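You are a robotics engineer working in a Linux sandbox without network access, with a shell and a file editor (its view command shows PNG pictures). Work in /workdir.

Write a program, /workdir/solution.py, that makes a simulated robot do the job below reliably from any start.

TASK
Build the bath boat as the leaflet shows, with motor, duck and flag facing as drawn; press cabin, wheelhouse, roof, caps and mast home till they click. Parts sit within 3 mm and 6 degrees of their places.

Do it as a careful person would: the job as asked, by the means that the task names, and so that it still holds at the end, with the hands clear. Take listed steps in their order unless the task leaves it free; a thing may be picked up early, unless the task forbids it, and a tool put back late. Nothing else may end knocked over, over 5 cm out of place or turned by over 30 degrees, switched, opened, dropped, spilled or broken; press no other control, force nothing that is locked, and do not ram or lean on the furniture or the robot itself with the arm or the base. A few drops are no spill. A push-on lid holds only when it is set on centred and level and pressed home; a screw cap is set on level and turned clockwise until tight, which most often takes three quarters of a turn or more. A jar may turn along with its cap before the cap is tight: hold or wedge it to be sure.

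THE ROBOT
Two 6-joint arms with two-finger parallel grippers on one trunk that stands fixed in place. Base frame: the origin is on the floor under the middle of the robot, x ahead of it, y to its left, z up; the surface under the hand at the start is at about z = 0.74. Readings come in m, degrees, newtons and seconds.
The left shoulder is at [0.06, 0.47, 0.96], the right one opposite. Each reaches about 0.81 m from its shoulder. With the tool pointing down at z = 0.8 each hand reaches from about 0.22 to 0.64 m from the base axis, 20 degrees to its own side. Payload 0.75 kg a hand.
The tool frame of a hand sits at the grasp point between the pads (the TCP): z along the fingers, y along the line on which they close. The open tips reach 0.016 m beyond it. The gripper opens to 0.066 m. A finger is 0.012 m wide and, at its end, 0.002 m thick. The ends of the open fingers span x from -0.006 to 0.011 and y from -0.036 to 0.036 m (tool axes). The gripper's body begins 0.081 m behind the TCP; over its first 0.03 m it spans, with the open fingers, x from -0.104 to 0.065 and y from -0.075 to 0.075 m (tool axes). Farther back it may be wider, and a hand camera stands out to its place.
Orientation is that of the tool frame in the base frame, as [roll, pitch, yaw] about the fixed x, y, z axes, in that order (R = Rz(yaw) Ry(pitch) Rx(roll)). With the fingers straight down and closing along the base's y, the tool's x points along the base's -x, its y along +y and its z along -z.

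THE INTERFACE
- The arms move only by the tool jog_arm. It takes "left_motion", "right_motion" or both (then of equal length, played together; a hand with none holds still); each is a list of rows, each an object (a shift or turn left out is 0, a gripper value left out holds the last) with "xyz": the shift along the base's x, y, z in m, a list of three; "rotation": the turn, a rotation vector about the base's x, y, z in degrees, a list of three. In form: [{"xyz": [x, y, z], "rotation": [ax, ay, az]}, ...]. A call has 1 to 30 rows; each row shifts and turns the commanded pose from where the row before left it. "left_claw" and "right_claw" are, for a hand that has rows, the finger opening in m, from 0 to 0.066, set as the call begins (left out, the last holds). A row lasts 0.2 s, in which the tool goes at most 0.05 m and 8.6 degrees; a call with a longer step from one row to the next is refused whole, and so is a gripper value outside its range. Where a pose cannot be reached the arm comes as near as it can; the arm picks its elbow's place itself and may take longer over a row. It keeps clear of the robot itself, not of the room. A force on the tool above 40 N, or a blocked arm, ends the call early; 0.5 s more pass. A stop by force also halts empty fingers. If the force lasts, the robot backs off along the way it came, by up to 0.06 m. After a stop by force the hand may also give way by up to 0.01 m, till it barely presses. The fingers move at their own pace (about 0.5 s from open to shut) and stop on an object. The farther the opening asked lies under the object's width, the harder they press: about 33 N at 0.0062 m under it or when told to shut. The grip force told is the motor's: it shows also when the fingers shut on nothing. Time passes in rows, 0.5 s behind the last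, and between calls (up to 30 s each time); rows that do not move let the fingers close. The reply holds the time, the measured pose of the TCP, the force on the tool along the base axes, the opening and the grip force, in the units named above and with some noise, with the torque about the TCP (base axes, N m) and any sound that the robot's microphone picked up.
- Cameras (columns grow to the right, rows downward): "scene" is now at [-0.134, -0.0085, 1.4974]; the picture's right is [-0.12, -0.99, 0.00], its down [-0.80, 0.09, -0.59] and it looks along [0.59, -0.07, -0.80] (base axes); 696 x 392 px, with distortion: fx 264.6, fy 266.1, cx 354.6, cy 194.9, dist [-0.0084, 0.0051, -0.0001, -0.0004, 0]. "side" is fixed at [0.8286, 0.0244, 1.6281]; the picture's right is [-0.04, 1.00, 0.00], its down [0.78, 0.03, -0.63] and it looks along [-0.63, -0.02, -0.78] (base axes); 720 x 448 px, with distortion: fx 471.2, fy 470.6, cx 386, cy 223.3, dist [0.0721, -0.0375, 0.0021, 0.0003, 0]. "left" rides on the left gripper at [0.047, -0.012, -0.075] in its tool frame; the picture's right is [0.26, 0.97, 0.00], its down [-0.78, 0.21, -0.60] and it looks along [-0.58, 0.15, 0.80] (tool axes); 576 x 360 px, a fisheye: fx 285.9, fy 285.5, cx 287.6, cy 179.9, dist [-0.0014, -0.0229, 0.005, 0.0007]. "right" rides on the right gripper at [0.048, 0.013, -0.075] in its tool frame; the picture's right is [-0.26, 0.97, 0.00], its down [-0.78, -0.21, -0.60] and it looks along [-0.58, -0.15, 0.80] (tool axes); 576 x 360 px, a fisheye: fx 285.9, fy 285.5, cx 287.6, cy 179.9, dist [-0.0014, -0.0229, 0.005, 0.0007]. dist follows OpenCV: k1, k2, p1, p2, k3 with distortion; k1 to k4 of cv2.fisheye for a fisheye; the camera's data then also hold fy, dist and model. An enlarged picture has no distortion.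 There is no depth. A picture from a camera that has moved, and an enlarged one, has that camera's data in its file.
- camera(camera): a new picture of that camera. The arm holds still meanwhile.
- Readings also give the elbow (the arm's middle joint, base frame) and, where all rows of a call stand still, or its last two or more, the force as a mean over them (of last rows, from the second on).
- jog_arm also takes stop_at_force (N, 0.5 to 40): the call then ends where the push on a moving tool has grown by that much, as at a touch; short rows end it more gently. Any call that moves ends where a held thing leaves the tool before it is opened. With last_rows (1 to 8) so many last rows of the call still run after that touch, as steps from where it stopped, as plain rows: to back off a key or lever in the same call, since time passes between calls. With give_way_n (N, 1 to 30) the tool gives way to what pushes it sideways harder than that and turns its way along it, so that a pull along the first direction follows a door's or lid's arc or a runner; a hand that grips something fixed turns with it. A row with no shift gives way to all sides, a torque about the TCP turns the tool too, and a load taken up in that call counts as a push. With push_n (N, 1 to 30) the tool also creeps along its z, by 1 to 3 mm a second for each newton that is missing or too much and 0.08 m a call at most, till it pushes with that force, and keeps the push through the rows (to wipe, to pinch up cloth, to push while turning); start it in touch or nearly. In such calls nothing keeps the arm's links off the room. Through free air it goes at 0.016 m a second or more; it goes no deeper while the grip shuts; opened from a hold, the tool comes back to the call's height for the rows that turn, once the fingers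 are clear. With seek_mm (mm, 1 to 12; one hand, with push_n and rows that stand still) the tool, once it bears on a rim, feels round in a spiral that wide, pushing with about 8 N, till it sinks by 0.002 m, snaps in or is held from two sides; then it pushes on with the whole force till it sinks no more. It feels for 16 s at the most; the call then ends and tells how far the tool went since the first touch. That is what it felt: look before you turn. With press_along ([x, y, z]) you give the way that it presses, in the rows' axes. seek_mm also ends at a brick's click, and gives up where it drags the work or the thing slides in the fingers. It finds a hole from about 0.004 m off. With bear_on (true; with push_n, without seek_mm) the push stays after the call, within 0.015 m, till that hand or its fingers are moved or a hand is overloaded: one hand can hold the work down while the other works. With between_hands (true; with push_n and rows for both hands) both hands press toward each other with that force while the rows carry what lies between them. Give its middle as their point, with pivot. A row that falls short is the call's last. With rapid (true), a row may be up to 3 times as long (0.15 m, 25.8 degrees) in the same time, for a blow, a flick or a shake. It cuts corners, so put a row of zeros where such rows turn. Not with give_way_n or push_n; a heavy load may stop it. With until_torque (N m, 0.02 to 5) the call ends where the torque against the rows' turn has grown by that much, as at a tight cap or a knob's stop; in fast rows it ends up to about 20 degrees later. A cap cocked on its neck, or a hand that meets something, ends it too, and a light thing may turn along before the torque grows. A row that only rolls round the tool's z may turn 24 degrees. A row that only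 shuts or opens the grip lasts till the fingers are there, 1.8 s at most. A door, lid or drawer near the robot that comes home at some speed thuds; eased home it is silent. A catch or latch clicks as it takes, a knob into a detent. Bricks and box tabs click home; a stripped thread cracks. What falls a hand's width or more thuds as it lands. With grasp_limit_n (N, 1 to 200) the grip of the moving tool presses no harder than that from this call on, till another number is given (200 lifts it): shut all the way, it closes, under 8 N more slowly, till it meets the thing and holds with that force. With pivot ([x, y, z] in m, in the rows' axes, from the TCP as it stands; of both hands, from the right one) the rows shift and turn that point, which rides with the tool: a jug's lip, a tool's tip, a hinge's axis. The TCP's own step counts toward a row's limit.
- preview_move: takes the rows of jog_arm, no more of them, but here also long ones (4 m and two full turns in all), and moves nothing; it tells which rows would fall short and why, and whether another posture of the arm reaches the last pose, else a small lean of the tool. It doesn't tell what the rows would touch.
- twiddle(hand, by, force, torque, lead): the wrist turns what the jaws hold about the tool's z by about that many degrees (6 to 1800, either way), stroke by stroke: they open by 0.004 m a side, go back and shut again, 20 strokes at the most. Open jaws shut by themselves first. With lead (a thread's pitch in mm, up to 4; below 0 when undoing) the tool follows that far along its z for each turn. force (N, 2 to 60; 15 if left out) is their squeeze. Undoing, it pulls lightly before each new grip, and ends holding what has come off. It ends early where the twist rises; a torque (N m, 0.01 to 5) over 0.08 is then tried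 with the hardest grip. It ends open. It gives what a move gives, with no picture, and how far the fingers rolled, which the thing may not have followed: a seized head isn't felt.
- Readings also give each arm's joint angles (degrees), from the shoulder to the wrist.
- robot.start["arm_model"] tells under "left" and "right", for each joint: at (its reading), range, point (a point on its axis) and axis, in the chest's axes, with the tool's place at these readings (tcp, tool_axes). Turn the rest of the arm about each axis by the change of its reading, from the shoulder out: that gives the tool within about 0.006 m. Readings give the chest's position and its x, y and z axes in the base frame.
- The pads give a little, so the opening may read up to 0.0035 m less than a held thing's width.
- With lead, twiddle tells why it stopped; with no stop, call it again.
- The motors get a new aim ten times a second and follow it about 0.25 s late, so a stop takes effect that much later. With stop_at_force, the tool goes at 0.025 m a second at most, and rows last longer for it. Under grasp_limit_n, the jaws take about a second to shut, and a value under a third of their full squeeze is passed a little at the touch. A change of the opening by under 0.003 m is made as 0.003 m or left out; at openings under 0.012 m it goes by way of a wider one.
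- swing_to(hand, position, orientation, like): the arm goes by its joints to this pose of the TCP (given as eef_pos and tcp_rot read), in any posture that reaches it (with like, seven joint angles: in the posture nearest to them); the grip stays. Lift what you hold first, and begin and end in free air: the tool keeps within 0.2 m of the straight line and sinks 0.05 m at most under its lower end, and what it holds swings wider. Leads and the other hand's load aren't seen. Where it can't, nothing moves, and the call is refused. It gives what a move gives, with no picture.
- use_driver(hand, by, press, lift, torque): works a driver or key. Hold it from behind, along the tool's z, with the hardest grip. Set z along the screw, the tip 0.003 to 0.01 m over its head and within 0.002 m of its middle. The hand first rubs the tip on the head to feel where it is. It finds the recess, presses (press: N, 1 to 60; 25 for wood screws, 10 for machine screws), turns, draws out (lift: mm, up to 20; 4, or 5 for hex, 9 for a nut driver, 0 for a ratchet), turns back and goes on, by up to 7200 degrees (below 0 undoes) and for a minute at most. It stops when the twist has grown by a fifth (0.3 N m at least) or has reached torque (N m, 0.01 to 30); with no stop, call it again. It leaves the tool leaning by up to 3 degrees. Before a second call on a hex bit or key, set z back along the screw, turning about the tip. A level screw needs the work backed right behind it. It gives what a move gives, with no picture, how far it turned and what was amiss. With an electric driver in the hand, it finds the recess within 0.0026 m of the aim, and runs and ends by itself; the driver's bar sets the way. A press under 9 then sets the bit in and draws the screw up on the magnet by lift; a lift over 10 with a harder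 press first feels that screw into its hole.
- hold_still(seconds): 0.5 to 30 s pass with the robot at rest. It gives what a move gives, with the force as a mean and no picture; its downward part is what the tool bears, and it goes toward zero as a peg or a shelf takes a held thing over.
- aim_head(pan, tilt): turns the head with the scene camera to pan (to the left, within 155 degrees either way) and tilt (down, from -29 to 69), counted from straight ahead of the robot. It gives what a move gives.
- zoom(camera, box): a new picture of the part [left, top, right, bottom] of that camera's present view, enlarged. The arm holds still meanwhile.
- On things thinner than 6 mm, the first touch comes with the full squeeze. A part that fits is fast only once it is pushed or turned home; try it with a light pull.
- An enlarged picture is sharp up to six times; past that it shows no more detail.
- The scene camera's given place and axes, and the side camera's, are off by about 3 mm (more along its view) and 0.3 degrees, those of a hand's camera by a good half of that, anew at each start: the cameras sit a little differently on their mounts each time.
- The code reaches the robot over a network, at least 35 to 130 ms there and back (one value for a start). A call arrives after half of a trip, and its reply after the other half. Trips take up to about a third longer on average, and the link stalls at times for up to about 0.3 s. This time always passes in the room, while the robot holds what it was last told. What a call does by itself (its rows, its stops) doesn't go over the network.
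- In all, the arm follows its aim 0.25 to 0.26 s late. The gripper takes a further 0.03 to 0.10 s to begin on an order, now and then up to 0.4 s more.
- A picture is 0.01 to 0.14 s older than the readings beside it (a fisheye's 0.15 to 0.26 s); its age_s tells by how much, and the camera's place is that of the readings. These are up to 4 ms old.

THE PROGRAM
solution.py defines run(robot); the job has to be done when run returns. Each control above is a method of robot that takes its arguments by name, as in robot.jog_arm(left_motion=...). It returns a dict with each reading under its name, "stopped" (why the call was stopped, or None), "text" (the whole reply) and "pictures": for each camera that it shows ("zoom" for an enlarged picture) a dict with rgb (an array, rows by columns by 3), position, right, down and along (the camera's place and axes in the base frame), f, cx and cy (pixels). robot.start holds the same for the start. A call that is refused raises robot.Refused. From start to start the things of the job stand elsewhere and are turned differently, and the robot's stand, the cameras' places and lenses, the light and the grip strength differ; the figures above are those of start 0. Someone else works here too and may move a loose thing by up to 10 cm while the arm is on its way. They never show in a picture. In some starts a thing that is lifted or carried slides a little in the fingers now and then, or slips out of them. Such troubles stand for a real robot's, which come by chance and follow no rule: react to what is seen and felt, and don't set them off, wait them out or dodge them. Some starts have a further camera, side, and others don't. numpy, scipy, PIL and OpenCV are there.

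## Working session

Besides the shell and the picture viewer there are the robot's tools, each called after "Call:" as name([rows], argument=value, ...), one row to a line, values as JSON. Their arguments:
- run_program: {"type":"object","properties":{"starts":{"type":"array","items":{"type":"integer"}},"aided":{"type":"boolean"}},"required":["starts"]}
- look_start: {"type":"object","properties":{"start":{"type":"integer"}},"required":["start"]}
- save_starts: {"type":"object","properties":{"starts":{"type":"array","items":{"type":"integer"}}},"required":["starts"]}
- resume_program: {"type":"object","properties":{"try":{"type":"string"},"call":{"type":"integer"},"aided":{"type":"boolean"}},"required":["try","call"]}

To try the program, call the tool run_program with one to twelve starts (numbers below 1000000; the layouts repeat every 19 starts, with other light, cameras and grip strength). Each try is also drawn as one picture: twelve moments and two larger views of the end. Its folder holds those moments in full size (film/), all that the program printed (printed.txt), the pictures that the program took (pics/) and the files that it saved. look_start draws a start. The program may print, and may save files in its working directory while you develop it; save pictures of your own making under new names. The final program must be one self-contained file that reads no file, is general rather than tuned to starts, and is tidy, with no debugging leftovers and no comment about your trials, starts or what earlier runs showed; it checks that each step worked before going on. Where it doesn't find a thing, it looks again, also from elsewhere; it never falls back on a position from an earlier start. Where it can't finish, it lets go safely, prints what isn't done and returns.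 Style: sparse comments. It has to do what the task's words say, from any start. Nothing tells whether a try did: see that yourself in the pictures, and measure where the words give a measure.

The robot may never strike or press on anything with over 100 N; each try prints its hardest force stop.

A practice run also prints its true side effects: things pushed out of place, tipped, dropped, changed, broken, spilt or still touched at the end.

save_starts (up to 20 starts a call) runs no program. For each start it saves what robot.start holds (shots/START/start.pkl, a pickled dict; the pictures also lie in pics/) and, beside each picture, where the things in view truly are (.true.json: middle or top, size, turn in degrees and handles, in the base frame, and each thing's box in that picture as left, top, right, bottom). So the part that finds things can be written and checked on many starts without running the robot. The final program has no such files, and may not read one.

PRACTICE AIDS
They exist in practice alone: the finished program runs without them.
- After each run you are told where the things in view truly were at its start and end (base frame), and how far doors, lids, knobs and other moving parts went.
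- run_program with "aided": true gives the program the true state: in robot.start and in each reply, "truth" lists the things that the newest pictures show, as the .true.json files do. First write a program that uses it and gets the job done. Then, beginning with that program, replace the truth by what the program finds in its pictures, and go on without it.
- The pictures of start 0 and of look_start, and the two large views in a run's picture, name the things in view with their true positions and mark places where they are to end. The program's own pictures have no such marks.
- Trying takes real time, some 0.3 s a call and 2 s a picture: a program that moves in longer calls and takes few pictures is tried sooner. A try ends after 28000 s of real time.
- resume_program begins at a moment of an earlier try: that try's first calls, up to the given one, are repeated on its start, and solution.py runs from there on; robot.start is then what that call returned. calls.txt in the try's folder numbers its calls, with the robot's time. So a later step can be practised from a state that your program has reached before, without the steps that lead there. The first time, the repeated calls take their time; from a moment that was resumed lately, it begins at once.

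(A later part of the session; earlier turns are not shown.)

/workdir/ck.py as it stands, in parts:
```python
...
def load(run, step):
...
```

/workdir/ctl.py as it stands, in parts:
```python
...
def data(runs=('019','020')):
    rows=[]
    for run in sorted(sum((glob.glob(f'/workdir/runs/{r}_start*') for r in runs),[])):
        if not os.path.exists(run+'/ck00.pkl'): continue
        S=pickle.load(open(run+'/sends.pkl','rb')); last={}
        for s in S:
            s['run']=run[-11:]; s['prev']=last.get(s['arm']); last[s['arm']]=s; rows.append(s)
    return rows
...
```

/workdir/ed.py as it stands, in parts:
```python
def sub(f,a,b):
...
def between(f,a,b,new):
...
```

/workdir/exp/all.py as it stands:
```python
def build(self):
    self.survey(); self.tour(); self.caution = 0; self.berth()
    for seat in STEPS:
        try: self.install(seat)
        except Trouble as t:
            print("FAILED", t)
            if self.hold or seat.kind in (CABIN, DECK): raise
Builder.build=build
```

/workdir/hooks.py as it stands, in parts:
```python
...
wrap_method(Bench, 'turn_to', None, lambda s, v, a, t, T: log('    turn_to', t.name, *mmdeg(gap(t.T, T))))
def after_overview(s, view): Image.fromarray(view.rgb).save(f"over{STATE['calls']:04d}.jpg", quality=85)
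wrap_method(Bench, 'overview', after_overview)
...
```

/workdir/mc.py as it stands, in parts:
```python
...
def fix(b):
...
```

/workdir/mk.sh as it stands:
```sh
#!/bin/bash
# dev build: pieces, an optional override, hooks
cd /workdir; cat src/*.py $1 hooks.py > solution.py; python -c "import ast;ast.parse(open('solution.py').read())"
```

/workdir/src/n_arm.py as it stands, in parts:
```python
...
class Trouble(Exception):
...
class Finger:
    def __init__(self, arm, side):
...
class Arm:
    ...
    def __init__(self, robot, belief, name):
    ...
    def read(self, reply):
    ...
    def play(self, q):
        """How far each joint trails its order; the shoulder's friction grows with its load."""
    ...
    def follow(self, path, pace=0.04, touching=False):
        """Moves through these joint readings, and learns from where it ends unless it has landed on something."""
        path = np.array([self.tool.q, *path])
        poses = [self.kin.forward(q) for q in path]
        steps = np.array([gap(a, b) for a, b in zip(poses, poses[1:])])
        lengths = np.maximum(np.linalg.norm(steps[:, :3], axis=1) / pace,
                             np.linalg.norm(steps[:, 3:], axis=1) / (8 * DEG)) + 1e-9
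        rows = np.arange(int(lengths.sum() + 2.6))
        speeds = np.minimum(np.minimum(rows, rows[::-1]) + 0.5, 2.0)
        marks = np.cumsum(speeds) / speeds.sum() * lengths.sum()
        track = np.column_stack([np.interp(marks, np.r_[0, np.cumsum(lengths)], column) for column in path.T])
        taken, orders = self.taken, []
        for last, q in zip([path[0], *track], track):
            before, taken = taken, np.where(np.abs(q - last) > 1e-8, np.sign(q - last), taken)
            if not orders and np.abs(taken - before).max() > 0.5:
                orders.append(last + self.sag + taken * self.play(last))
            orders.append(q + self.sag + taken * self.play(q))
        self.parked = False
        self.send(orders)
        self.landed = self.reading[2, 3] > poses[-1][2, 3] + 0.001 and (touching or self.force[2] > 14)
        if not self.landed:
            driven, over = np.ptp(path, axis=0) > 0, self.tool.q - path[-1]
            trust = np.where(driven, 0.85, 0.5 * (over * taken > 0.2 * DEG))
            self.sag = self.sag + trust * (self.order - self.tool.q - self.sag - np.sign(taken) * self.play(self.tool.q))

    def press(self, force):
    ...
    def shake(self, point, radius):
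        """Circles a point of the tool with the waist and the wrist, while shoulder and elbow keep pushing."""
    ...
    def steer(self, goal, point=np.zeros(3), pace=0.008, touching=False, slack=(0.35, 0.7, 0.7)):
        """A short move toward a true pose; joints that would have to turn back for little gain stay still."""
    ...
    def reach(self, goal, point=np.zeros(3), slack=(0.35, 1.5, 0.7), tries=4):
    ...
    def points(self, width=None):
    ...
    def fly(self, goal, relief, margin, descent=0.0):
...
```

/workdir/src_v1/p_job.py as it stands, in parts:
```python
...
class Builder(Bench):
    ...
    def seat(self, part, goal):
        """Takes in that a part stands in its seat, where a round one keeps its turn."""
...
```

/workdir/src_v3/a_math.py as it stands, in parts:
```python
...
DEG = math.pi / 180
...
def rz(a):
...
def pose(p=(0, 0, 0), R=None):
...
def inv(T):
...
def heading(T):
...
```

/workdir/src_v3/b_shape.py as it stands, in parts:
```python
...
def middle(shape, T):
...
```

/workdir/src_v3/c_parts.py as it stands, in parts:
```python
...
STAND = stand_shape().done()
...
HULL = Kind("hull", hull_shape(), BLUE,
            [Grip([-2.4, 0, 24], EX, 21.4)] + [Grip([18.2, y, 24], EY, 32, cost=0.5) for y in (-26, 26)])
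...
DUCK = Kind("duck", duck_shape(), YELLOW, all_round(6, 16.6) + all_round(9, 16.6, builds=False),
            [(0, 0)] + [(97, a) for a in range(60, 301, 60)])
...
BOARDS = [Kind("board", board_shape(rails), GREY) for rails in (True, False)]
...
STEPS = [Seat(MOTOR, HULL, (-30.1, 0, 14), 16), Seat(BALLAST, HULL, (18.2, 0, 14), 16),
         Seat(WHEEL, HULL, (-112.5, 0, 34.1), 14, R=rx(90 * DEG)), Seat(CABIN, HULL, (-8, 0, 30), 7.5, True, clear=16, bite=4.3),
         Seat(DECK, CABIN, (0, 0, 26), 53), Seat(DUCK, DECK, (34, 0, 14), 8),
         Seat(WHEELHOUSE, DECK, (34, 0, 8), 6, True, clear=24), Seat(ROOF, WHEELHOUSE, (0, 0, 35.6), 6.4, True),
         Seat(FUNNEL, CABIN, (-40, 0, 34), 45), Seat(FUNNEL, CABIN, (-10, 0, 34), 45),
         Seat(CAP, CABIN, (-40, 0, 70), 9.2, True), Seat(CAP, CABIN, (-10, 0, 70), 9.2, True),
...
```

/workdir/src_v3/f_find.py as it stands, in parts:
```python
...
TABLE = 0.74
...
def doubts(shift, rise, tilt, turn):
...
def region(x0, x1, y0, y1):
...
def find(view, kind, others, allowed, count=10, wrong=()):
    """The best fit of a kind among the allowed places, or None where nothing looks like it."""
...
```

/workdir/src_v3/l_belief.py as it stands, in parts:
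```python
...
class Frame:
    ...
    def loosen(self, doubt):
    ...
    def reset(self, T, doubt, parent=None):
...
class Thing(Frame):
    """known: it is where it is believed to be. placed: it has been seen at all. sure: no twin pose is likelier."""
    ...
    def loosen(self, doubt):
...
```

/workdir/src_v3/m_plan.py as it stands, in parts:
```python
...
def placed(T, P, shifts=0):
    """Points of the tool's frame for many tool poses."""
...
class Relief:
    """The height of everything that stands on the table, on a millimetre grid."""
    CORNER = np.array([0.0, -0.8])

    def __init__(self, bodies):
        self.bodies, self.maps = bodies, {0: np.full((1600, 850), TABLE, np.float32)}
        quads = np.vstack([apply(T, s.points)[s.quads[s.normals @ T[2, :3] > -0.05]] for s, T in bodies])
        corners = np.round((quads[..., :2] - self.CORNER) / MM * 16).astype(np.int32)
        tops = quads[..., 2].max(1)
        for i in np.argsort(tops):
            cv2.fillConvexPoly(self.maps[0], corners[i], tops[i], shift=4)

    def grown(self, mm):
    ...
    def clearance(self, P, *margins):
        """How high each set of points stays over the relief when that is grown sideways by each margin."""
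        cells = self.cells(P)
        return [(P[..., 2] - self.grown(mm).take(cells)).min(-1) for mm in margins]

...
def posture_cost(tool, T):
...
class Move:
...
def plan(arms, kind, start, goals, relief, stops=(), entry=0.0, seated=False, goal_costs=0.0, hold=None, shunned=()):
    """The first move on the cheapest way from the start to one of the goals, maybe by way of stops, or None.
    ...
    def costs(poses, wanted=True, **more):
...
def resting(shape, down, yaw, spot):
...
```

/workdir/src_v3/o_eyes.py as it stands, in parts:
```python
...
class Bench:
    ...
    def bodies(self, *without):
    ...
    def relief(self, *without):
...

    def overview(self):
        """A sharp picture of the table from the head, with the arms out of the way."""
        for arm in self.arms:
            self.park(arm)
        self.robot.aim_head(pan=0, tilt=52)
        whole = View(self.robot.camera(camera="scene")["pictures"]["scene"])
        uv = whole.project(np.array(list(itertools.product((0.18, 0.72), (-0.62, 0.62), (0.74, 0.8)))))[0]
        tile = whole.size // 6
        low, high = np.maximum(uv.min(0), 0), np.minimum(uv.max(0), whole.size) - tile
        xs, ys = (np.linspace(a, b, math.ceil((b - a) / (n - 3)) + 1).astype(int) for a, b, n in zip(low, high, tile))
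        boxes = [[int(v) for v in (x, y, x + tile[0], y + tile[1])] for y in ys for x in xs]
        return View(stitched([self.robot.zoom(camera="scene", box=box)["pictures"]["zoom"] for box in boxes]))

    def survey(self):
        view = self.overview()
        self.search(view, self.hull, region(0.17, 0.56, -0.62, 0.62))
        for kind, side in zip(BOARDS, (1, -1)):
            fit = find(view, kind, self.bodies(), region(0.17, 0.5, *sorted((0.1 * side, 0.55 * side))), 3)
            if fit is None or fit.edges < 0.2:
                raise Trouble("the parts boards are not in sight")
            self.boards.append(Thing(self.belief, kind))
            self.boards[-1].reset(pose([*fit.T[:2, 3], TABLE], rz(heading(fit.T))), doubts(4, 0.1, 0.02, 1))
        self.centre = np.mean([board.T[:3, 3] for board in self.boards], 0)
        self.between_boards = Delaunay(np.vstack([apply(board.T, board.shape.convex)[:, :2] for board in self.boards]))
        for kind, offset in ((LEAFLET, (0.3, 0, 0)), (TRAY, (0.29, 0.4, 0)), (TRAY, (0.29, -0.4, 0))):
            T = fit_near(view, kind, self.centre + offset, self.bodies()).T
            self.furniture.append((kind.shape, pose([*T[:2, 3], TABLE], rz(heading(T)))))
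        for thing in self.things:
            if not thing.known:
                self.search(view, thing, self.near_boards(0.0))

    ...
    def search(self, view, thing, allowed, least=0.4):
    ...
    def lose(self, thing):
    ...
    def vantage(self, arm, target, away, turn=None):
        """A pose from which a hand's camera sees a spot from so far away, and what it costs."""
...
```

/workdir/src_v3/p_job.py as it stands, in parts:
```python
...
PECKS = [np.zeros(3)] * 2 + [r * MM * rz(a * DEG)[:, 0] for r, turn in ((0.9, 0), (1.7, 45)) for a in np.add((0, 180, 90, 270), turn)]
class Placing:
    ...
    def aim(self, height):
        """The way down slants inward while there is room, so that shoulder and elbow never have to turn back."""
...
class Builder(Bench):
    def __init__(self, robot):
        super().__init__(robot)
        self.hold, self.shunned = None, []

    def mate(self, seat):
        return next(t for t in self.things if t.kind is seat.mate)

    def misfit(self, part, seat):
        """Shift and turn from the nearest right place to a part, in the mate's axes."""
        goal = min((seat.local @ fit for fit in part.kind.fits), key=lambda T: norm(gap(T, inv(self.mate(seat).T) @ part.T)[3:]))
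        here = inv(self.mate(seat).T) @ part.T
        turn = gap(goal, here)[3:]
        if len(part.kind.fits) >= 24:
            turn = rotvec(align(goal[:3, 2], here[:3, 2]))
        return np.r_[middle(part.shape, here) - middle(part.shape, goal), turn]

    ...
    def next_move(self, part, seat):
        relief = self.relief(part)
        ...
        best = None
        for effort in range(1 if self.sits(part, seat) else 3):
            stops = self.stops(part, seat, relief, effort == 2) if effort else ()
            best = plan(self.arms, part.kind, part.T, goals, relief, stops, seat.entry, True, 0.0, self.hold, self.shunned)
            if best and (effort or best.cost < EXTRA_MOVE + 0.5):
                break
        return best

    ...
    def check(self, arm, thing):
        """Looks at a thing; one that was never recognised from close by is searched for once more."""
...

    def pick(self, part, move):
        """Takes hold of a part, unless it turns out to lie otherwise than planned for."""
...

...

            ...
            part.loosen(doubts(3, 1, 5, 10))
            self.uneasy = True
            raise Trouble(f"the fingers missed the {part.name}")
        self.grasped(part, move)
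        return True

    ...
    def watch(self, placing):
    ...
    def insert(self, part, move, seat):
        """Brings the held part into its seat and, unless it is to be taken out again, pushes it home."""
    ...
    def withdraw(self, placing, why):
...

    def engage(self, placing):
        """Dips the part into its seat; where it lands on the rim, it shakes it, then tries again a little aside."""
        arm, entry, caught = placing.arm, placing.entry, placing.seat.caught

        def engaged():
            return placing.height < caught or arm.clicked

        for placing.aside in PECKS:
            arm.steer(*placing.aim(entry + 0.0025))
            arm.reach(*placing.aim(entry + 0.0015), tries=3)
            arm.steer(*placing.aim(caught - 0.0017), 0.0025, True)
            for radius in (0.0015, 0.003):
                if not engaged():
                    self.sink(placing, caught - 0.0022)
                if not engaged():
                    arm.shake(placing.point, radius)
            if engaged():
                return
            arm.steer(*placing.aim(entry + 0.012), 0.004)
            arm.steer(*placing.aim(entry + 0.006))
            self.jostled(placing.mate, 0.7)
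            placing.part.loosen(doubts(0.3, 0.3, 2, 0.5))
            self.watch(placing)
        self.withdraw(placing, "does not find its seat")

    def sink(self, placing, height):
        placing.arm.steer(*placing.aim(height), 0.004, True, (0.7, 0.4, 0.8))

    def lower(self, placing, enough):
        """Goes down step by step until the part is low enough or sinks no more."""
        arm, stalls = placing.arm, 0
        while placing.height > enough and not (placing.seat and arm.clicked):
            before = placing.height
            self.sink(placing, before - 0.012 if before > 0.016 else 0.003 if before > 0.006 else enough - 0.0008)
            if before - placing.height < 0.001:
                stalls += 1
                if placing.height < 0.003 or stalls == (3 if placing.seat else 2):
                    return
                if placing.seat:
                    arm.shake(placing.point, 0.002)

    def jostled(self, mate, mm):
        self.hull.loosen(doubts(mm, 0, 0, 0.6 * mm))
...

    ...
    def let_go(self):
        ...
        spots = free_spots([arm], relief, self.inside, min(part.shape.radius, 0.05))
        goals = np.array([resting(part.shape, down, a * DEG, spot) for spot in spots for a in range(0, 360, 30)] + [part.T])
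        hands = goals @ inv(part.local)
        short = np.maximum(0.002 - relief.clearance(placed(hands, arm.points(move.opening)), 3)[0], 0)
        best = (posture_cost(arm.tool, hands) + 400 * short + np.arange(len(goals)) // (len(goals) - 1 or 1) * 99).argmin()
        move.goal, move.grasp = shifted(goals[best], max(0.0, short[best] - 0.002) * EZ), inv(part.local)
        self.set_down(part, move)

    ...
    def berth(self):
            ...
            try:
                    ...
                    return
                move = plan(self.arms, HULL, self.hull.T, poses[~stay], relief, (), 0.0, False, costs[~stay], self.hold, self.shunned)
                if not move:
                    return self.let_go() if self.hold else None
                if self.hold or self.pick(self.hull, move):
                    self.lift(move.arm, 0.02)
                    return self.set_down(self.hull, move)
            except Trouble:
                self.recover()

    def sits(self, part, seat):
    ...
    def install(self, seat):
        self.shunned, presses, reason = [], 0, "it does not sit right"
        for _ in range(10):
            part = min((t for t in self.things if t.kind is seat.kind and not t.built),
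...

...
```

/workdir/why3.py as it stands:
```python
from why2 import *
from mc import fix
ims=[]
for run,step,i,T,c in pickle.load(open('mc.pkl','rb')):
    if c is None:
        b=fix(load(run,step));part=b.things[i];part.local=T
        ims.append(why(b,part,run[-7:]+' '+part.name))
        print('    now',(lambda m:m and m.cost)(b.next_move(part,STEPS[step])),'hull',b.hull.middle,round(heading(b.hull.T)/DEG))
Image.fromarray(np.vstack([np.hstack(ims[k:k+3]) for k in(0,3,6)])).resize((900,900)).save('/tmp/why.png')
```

View /tmp/why.png

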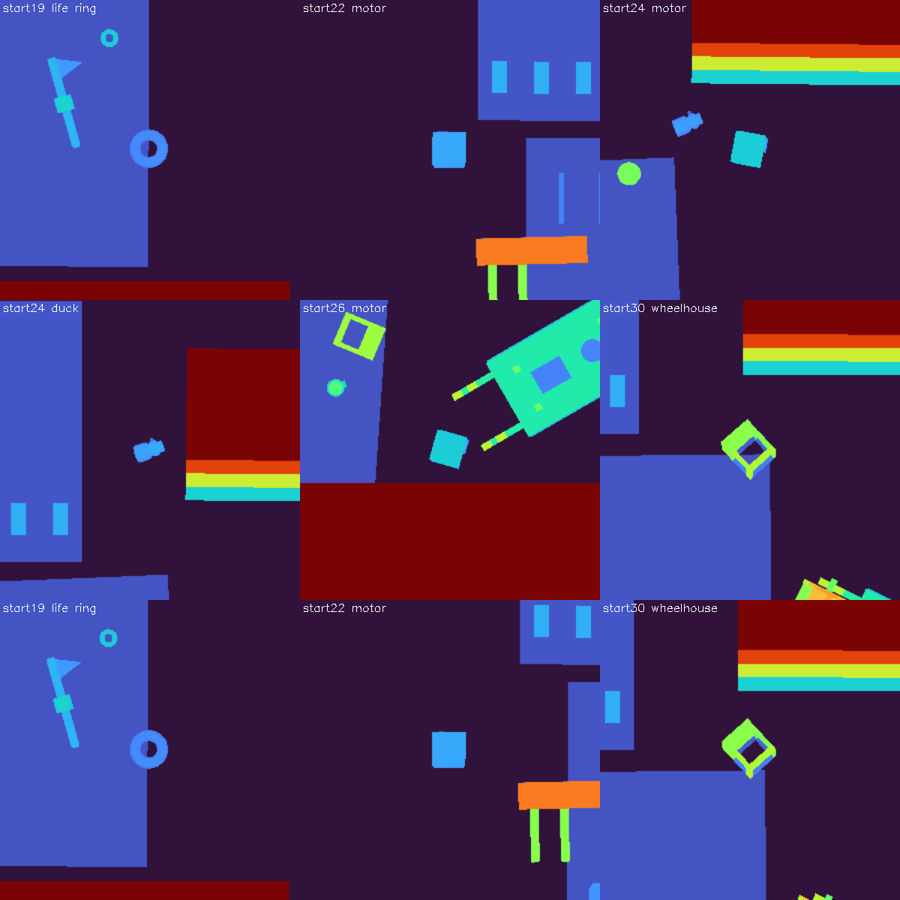

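```bash
cd /workdir && cp -r src src_v4 && cat ed.py && cat > /tmp/e1.py <<'E'
import sys; sys.path.insert(0,'/workdir')
from ed import *
A='src/n_arm.py';P='src/p_job.py';O='src/o_eyes.py';M='src/m_plan.py'
sub(A,'''            self.sag = self.sag + trust * (self.order - self.tool.q - self.sag - np.sign(taken) * self.play(self.tool.q))
''','''            sag = self.order - self.tool.q - np.sign(taken) * self.play(self.tool.q)
            self.sag = np.clip(self.sag + trust * (sag - self.sag), -4 * DEG, 4 * DEG)
''')
between(P,'    def engage(self, placing):','    def jostled(','''    def engage(self, placing):
        """Dips the part into its seat; where it lands on the rim, it looks and tries again, later a little aside."""
        arm, entry, caught = placing.arm, placing.entry, placing.seat.caught

        def engaged():
            return placing.height < caught or arm.clicked

        for attempt, placing.aside in enumerate(PECKS):
            arm.steer(*placing.aim(entry + 0.0025))
            arm.reach(*placing.aim(entry + 0.0015), tries=3)
            arm.steer(*placing.aim(caught - 0.0017), 0.0025, True)
            for deeper in (0.003, 0.0055):
                if not engaged() and arm.force[2] < 9:
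                    self.sink(placing, caught - deeper)
            for radius in (0.0015, 0.003) if self.may_shake(placing, attempt) else ():
                if not engaged():
                    arm.shake(placing.point, radius)
                if not engaged():
                    self.sink(placing, caught - 0.003)
            if engaged():
                return
            arm.steer(*placing.aim(entry + 0.012), 0.004)
            arm.steer(*placing.aim(entry + 0.006))
            self.jostled(placing.mate, 0.7)
            placing.part.loosen(doubts(0.3, 0.3, 2, 0.5))
            self.watch(placing)
        self.withdraw(placing, "does not find its seat")

    def may_shake(self, placing, attempt):
        """Shaking helps a part in, but it may turn the duck on its peg."""
        return not self.the(DUCK).built or placing.mate is self.hull or attempt >= 6

    def sink(self, placing, height):
        placing.arm.steer(*placing.aim(height), 0.004, True, (0.7, 0.4, 0.8))

    def lower(self, placing, enough):
        """Goes down step by step, the harder the more it sticks, until the part is low enough or sinks no more."""
        arm, stalls, deeper = placing.arm, 0, 0.0
        while placing.height > enough and not (placing.seat and arm.clicked):
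            before = placing.height
            height = before - 0.012 if before > 0.016 else 0.003 if before > 0.006 else enough - 0.0008
            self.sink(placing, height - deeper)
            deeper = np.clip(deeper + 0.7 * (placing.height - height), 0, 0.007) if placing.seat else 0.0
            if before - placing.height < 0.001:
                stalls += 1
                if placing.height < 0.003 or stalls == (3 if placing.seat else 2):
                    return
                if placing.seat and not self.the(DUCK).built:
                    arm.shake(placing.point, 0.002)

''')
sub(P,'''    def mate(self, seat):
        return next(t for t in self.things if t.kind is seat.mate)
''','''    def the(self, kind):
        return next(t for t in self.things if t.kind is kind)
''')
s=open(P).read().replace('self.mate(seat)','self.the(seat.mate)');open(P,'w').write(s)
E
python /tmp/e1.py; grep -n "\.mate(" src/*.py hooks.py exp/all.py; cat src/f_find.py | sed -n 1,146p
```

```text
def sub(f,a,b):
    s=open(f).read();assert s.count(a)==1,(f,a,s.count(a));open(f,'w').write(s.replace(a,b))
def between(f,a,b,new):
    s=open(f).read();i=s.index(a);j=s.index(b,i+1) if b else len(s);open(f,'w').write(s[:i]+new+s[j:])


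# ---------------------------------------------------------------- finding things

TABLE = 0.74
BOARD_TOP = TABLE + 0.008
FLAT = [kind.shape for kind in (*BOARDS, TRAY)]


def doubts(shift, rise, tilt, turn):
    return np.diag(np.square([shift * MM, shift * MM, rise * MM, tilt * DEG, tilt * DEG, turn * DEG]))


def region(x0, x1, y0, y1):
    return lambda P: (P[..., 0] > x0) & (P[..., 0] < x1) & (P[..., 1] > y0) & (P[..., 1] < y1)


def ground(P, bodies, grown=0.0):
    """The height of the table, or of a board on it, under these points."""
    z = np.full(P.shape[:-1], TABLE)
    for shape, T in bodies:
        if shape in FLAT:
            z[np.all(np.abs(apply(inv(T), P)[..., :2]) < shape.high[:2] + grown, -1)] = BOARD_TOP
    return z


def grounded(view, shape, T, others):
    """The pose slid along its line of sight until it touches what is under it."""
    sight = middle(shape, T) - view.T[:3, 3]
    for _ in range(2):
        P = apply(T, shape.convex)
        T = shifted(T, sight * (ground(P, others, -0.003) - P[:, 2]).max() / min(sight[2], -0.2 * norm(sight)))
    return T


def likely_places(view, kind, others, allowed, count):
    """Spots on the table where there is much of the kind's paint and edges that nothing known explains."""
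    pixel = view.project(view.on_plane(view.size / 2, TABLE))[1] / view.f
    size = np.cbrt(np.prod(kind.shape.high - kind.shape.low) * max(1.0, kind.shape.radius / 0.05))
    small = view.reduced(np.clip(size / pixel / 14, 1, 8))
    grid = np.dstack(np.meshgrid(*(np.arange(n) for n in small.size)))
    places = small.on_plane(grid, TABLE + 0.015)
    covered, lined = np.zeros((2, *grid.shape[:2]), np.uint8)
    for shape, T in others:
        uv = small.project(apply(T, shape.points))[0].clip(-5000, 5000).round().astype(np.int32)
        cv2.polylines(lined, list(uv[shape.quads]), True, 1, 6)
        for quad in uv[shape.quads] if shape not in FLAT[:2] else ():
            cv2.fillConvexPoly(covered, quad, 1)
    free = allowed(places) & (cv2.dilate(covered, np.ones((3, 3))) == 0)
    width = size / pixel * small.f / view.f
    paint = np.maximum(colour_odds()[kind.paint][small.bins()], 0) * free
    interest = cv2.GaussianBlur(paint, (0, 0), width * 0.35)
    if kind.shape.radius < 0.1:
        interest *= cv2.GaussianBlur(np.abs(small.grain()) ** 4 * (free & (lined == 0)), (0, 0), width * 0.35)
    peaks = np.flatnonzero((interest == cv2.dilate(interest, np.ones((int(width * 0.7) | 1,) * 2))) & (interest > 0.01))
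    return places.reshape(-1, 3)[peaks[np.argsort(-interest.ravel()[peaks])[:count]]]


def lying_poses(kind, place, others):
    shape = kind.shape
    round_it = level(circle(0.025, n=16), 0)
    slope = ground(place + round_it, others) @ np.cross(round_it, EZ)
    leans = [rot(unit(slope) * a * DEG) for a in (0, 15, 30)[:3 if norm(slope) > 1e-6 and shape.radius < 0.03 else 1]]
    for down in kind.rests:
        upright = abs(down[2]) > 0.99
        yaws = np.arange(0, 359 / (kind.folds if upright else 1), 6 if shape.radius > 0.1 else 15)
        for yaw, lean in itertools.product(yaws if kind.grips else range(-12, 13, 3), leans if upright else leans[:1]):
            R = lean @ rz(yaw * DEG) @ align(down, -EZ)
            height = -((shape.convex - shape.middle) @ R[2]).min()
            yield pose([*place[:2], TABLE + 0.004 + height] - R @ shape.middle, R)


def best_of(view, fit, rivals, doubt, margin=0.0):
    """The fit, or that of a rival pose if the picture clearly prefers it."""
    fits = [fit] + [Fit(view, [(fit.start[0][0], T)], doubt, fit.others, 6) for T in rivals]
    return max(fits, key=lambda f: f.edges + 0.6 * f.paint + margin * (f is fit))


def fit_near(view, kind, place, others):
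    """The best fit of a kind, lying in any way, round a place."""
    shape = kind.shape
    radius = shape.radius * view.f / view.project(place)[1]
    hiding = [(s, T) for s, T in others if s is STAND or s in FINGERS.values()
              or (s not in FLAT and norm(middle(s, T) - place) < s.radius + 1.5 * shape.radius + 0.02)]
    if shape in FLAT:
        hiding.append((BACKDROP, np.eye(4)))
    small = view.reduced(radius / (45 if shape.radius > 0.1 else 32 if shape.radius > 0.04 else 20))
    guesses = sorted((best_shift(small, [(shape, T)], hiding, 19) for T in lying_poses(kind, place, others)), key=lambda g: -g[0])
    doubt = doubts(20, 6, 0.6, 15) if shape.radius > 0.1 else doubts(20, 2, 15, 15)

    def fitted(T, reach, count):
        return Fit(view, [(shape, grounded(view, shape, T, others))], doubt, hiding, reach, count=count)

    fit = max((fitted(bodies[0][1], 3 * view.f / small.f + 3, 200) for _, bodies in guesses[:6]), key=lambda f: f.score)
    if fit.edges > 0.25:
        fit = fitted(fit.T, 8, 300)
        fit = best_of(view, fit, [fit.T @ turn for turn in kind.twins], doubt)
    return fit


def fit_in_hand(view, body, tool, others):
    """The best fit of a part that has slid or swung between the pads."""
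    shape, T = body
    small = view.reduced(shape.radius * view.f / view.project(middle(*body))[1] / 30)
    pinch = apply(tool, [PINCH, 0, 0.011]) / MM
    poses = [shifted(about(pinch, rot(tool[:3, 1] * a * DEG)) @ T, tool[:3, 2] * d * MM)
             for a in range(-40, 41, 8) for d in (-6, 0, 6)]
    guesses = sorted((best_shift(small, [(shape, P)], others, 12) for P in poses), key=lambda g: -g[0])
    return max((Fit(view, bodies, doubts(3, 3, 6, 6), others, 15) for _, bodies in guesses[:6]), key=lambda f: f.score)


def apart(shape, T, others):
    centre, thinnest = middle(shape, T), (shape.high - shape.low).min()
    return all(norm(middle(s, S) - centre) > 0.012
               and np.linalg.norm(apply(S, surface(s, 6)) - centre, axis=1).min() > min(0.35 * thinnest, 0.008)
               for s, S in others if s.radius < 0.14 and s not in FINGERS.values())


def find(view, kind, others, allowed, count=10, wrong=()):
    """The best fit of a kind among the allowed places, or None where nothing looks like it."""
    best, highest = None, -np.inf
    for place in likely_places(view, kind, others, allowed, count):
        fit = fit_near(view, kind, place, others)
        score = fit.score - 0.3 * sum(norm(middle(kind.shape, fit.T) - spot) < 0.012 for spot in wrong)
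        if score > highest and apart(kind.shape, fit.T, others):
            best, highest = fit, score
            if fit.edges > 0.5 and score > 0.7:
                break
    return best


def beak_evidence(view, T, others):
    """For each turn of the duck about its axis: how well a beak there suits the picture."""
    small = view.reduced(view.f / view.project(middle(DUCK.shape, T))[1] / 2400)
    odds, evidence = colour_odds()[[ORANGE, YELLOW]][:, small.bins()], []
    for turn in DUCK_TURNS:
        drawing = Drawing(small, [(DUCK.shape, T @ turn)] + others, 1, 150)
        outline = drawing.outline(500)
        _, uv, _, across = outline.locate(small)
        x, y = uv.round().astype(int).T
        edges = (small.grain()[y, x] * (across[:, 0] - 1j * across[:, 1]) ** 2).real - 0.3
        spots, paints = drawing.inside(3000)
        orange, yellow = odds[:, spots[:, 1], spots[:, 0]]
        evidence.append(edges @ (outline.colours == ORANGE).any(1) / max(len(uv), 100)
                        + (orange - np.maximum(yellow, 0)) @ (paints == ORANGE) / max(len(spots), 1000))
    return np.array(evidence)
```

```bash
cd /workdir && cat > /tmp/e2.py <<'E'
import sys; sys.path.insert(0,'/workdir')
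from ed import *
A='src/n_arm.py';P='src/p_job.py';O='src/o_eyes.py';M='src/m_plan.py'
# tight margins as last effort
sub(M,'''    """The height of everything that stands on the table, on a millimetre grid."""''','''    """The height of everything that stands on the table, on a millimetre grid. care scales all margins."""''')
sub(M,'''    def __init__(self, bodies):
        self.bodies, self.maps = bodies, {0''','''    def __init__(self, bodies):
        self.care, self.maps = 1.0, {0''')
sub(M,'self.grown(mm).take(cells)).min(-1) for mm in margins]','self.grown(int(mm * self.care)).take(cells)).min(-1) for mm in margins]')
sub(P,'''        for effort in range(1 if self.sits(part, seat) else 3):
            stops = self.stops(part, seat, relief, effort == 2) if effort else ()
''','''        for effort in range(1 if self.sits(part, seat) else 3 if self.hold else 4):
            relief.care = 0.5 if effort == 3 else 1.0
            stops = self.stops(part, seat, relief, effort > 1) if effort else ()
''')
# revisit on no plan, shun after stops
sub(P,'''        if not move:
            raise Trouble(f"no way to take the {part.name} to its place")
        if not self.hold:
''','''        if not move:
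            self.revisit(part)
            raise Trouble(f"no way to take the {part.name} to its place")
        self.move = move
        if not self.hold:
''')
sub(P,'''        self.hold, self.shunned = None, []
''','''        self.move, self.hold, self.shunned = None, None, []
''')
sub(P,'''                    self.uneasy = True
                    arm.follow([arm.tool.q])
''','''                    self.uneasy = True
                    self.shunned += [self.move] if self.move else []
                    arm.follow([arm.tool.q])
''')
sub(P,'''        self.shunned, presses, reason = [], 0, "it does not sit right"
''','''        self.move, self.shunned, presses, reason = None, [], 0, "it does not sit right"
''')
sub(P,'''                move = plan(self.arms, HULL, self.hull.T, poses[~stay], relief, (), 0.0, False, costs[~stay], self.hold, self.shunned)
''','''                self.move = move = plan(self.arms, HULL, self.hull.T, poses[~stay], relief, goal_costs=costs[~stay],
                                        hold=self.hold, shunned=self.shunned)
''')
sub(P,'''    def pick(self, part, move):''','''    def revisit(self, thing):
        """Looks at a thing afresh from close by, each time from another side."""
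        self.side_of_view += 2.4
        views = [(*self.vantage(arm, thing.middle, 0.18, self.side_of_view), arm) for arm in self.arms]
        T, cost, arm = min(views, key=lambda view: view[1])
        if np.isinf(cost):
            return self.lose(thing)
        self.fly(arm, T)
        thing.loosen(doubts(2, 2, 4, 4))
        thing.sure = thing.rested = False
        self.check(arm, thing)

    def pick(self, part, move):''')
sub(P,'''        self.move, self.hold, self.shunned = None, None, []
''','''        self.move, self.hold, self.shunned, self.side_of_view = None, None, [], 0.0
''')
sub(P,'''        goals = np.array([resting(part.shape, down, a * DEG, spot) for spot in spots for a in range(0, 360, 30)] + [part.T])
        hands = goals @ inv(part.local)
        short = np.maximum(0.002 - relief.clearance(placed(hands, arm.points(move.opening)), 3)[0], 0)
        best = (posture_cost(arm.tool, hands) + 400 * short + np.arange(len(goals)) // (len(goals) - 1 or 1) * 99).argmin()
''','''        goals = np.array([part.T] + [resting(part.shape, down, a * DEG, spot) for spot in spots for a in range(0, 360, 30)])
        hands = goals @ inv(part.local)
        short = np.maximum(0.002 - relief.clearance(placed(hands, arm.points(move.opening)), 3)[0], 0)
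        cost = posture_cost(arm.tool, hands) + 400 * short
        cost[0] = 100
        best = cost.argmin()
''')
# survey looks again
sub(O,'''    def overview(self):''','''    def overview(self, pan=0):''')
sub(O,'aim_head(pan=0, tilt=52)','aim_head(pan=pan, tilt=52)')
between(O,'    def survey(self):','        self.centre = np.mean','''    def survey(self):
        for pan in (0, 12, -12):
            view = self.overview(pan)
            self.search(view, self.hull, region(0.17, 0.56, -0.62, 0.62))
            fits = [find(view, kind, self.bodies(), region(0.17, 0.5, *sorted((0.1 * side, 0.55 * side))), 3)
                    for kind, side in zip(BOARDS, (1, -1))]
            if all(fit and fit.edges > 0.2 for fit in fits):
                break
        else:
            raise Trouble("the parts boards are not in sight")
        for kind, fit in zip(BOARDS, fits):
            self.boards.append(Thing(self.belief, kind))
            self.boards[-1].reset(pose([*fit.T[:2, 3], TABLE], rz(heading(fit.T))), doubts(4, 0.1, 0.02, 1))
''')
E
python /tmp/e2.py; grep -n "relief.bodies\|\.bodies" src/m_plan.py src/n_arm.py src/p_job.py hooks.py | head; sed -i 's/def after_overview(s, view):/def after_overview(s, view, *a):/' hooks.py
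export OMP_NUM_THREADS=1 OPENBLAS_NUM_THREADS=1; python why3.py | grep now; cat > /tmp/c1.py <<'E'
import sys; sys.path.insert(0,'/workdir')
from ck import *
from mc import fix
for run,step in (('020_start38',12),('020_start32',8),('020_start32',9),('020_start35',8),('020_start35',9)):
    b=fix(load(run,step)); seat=STEPS[step]
    b.furniture[0]=(STAND,np.eye(4))
    for part in [t for t in b.things if t.kind is seat.kind and not t.built]:
        m=b.next_move(part,seat); print(run,step,part.name,part.middle.round(3),m and (m.arm.name,round(m.cost,1),m.final,(part.T@m.grasp)[:3,2],(part.T@m.grasp)[:3,0]))
E
python /tmp/c1.py
```

```text
    now None hull [0.28 0.01 0.76] -92
    now None hull [ 0.29 -0.    0.76] -90
    now None hull [ 0.33 -0.    0.76] -90
    now None hull [0.34 0.01 0.76] -89
    now None hull [ 0.3  -0.    0.76] -60
    now None hull [ 0.31 -0.05  0.76] -117
    now None hull [0.28 0.01 0.76] -92
    now None hull [ 0.29 -0.    0.76] -90
    now None hull [ 0.31 -0.05  0.76] -117
020_start38 12 life ring [ 0.24 -0.47  0.75] ('right', np.float64(3.5), True, array([-0.01, -0.01, -1.  ]), array([-0.94,  0.34,  0.01]))
020_start32 8 funnel [ 0.23 -0.49  0.77] ('right', np.float64(1.0), True, array([-0.15,  0.09, -0.98]), array([-0.84,  0.51,  0.17]))
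020_start32 8 funnel [ 0.44 -0.39  0.77] ('right', np.float64(0.3), True, array([ 0., -0., -1.]), array([-0.61,  0.8 , -0.  ]))
020_start32 9 funnel [ 0.23 -0.49  0.77] ('right', np.float64(1.0), True, array([-0.15,  0.09, -0.98]), array([-0.84,  0.51,  0.17]))
020_start35 8 funnel [ 0.23 -0.42  0.77] ('right', np.float64(0.9), True, array([-0.16, -0.05, -0.99]), array([-0.94, -0.28,  0.17]))
020_start35 8 funnel [ 0.35 -0.49  0.77] ('right', np.float64(0.4), True, array([ 0., -0., -1.]), array([-1. ,  0.1, -0. ]))
020_start35 9 funnel [ 0.35 -0.49  0.77] ('right', np.float64(0.4), True, array([ 0., -0., -1.]), array([-1. ,  0.1, -0. ]))
```

```bash
cd /workdir && ./mk.sh exp/all.py && cp solution.py sol_029.py
```

```text
(no output)
```

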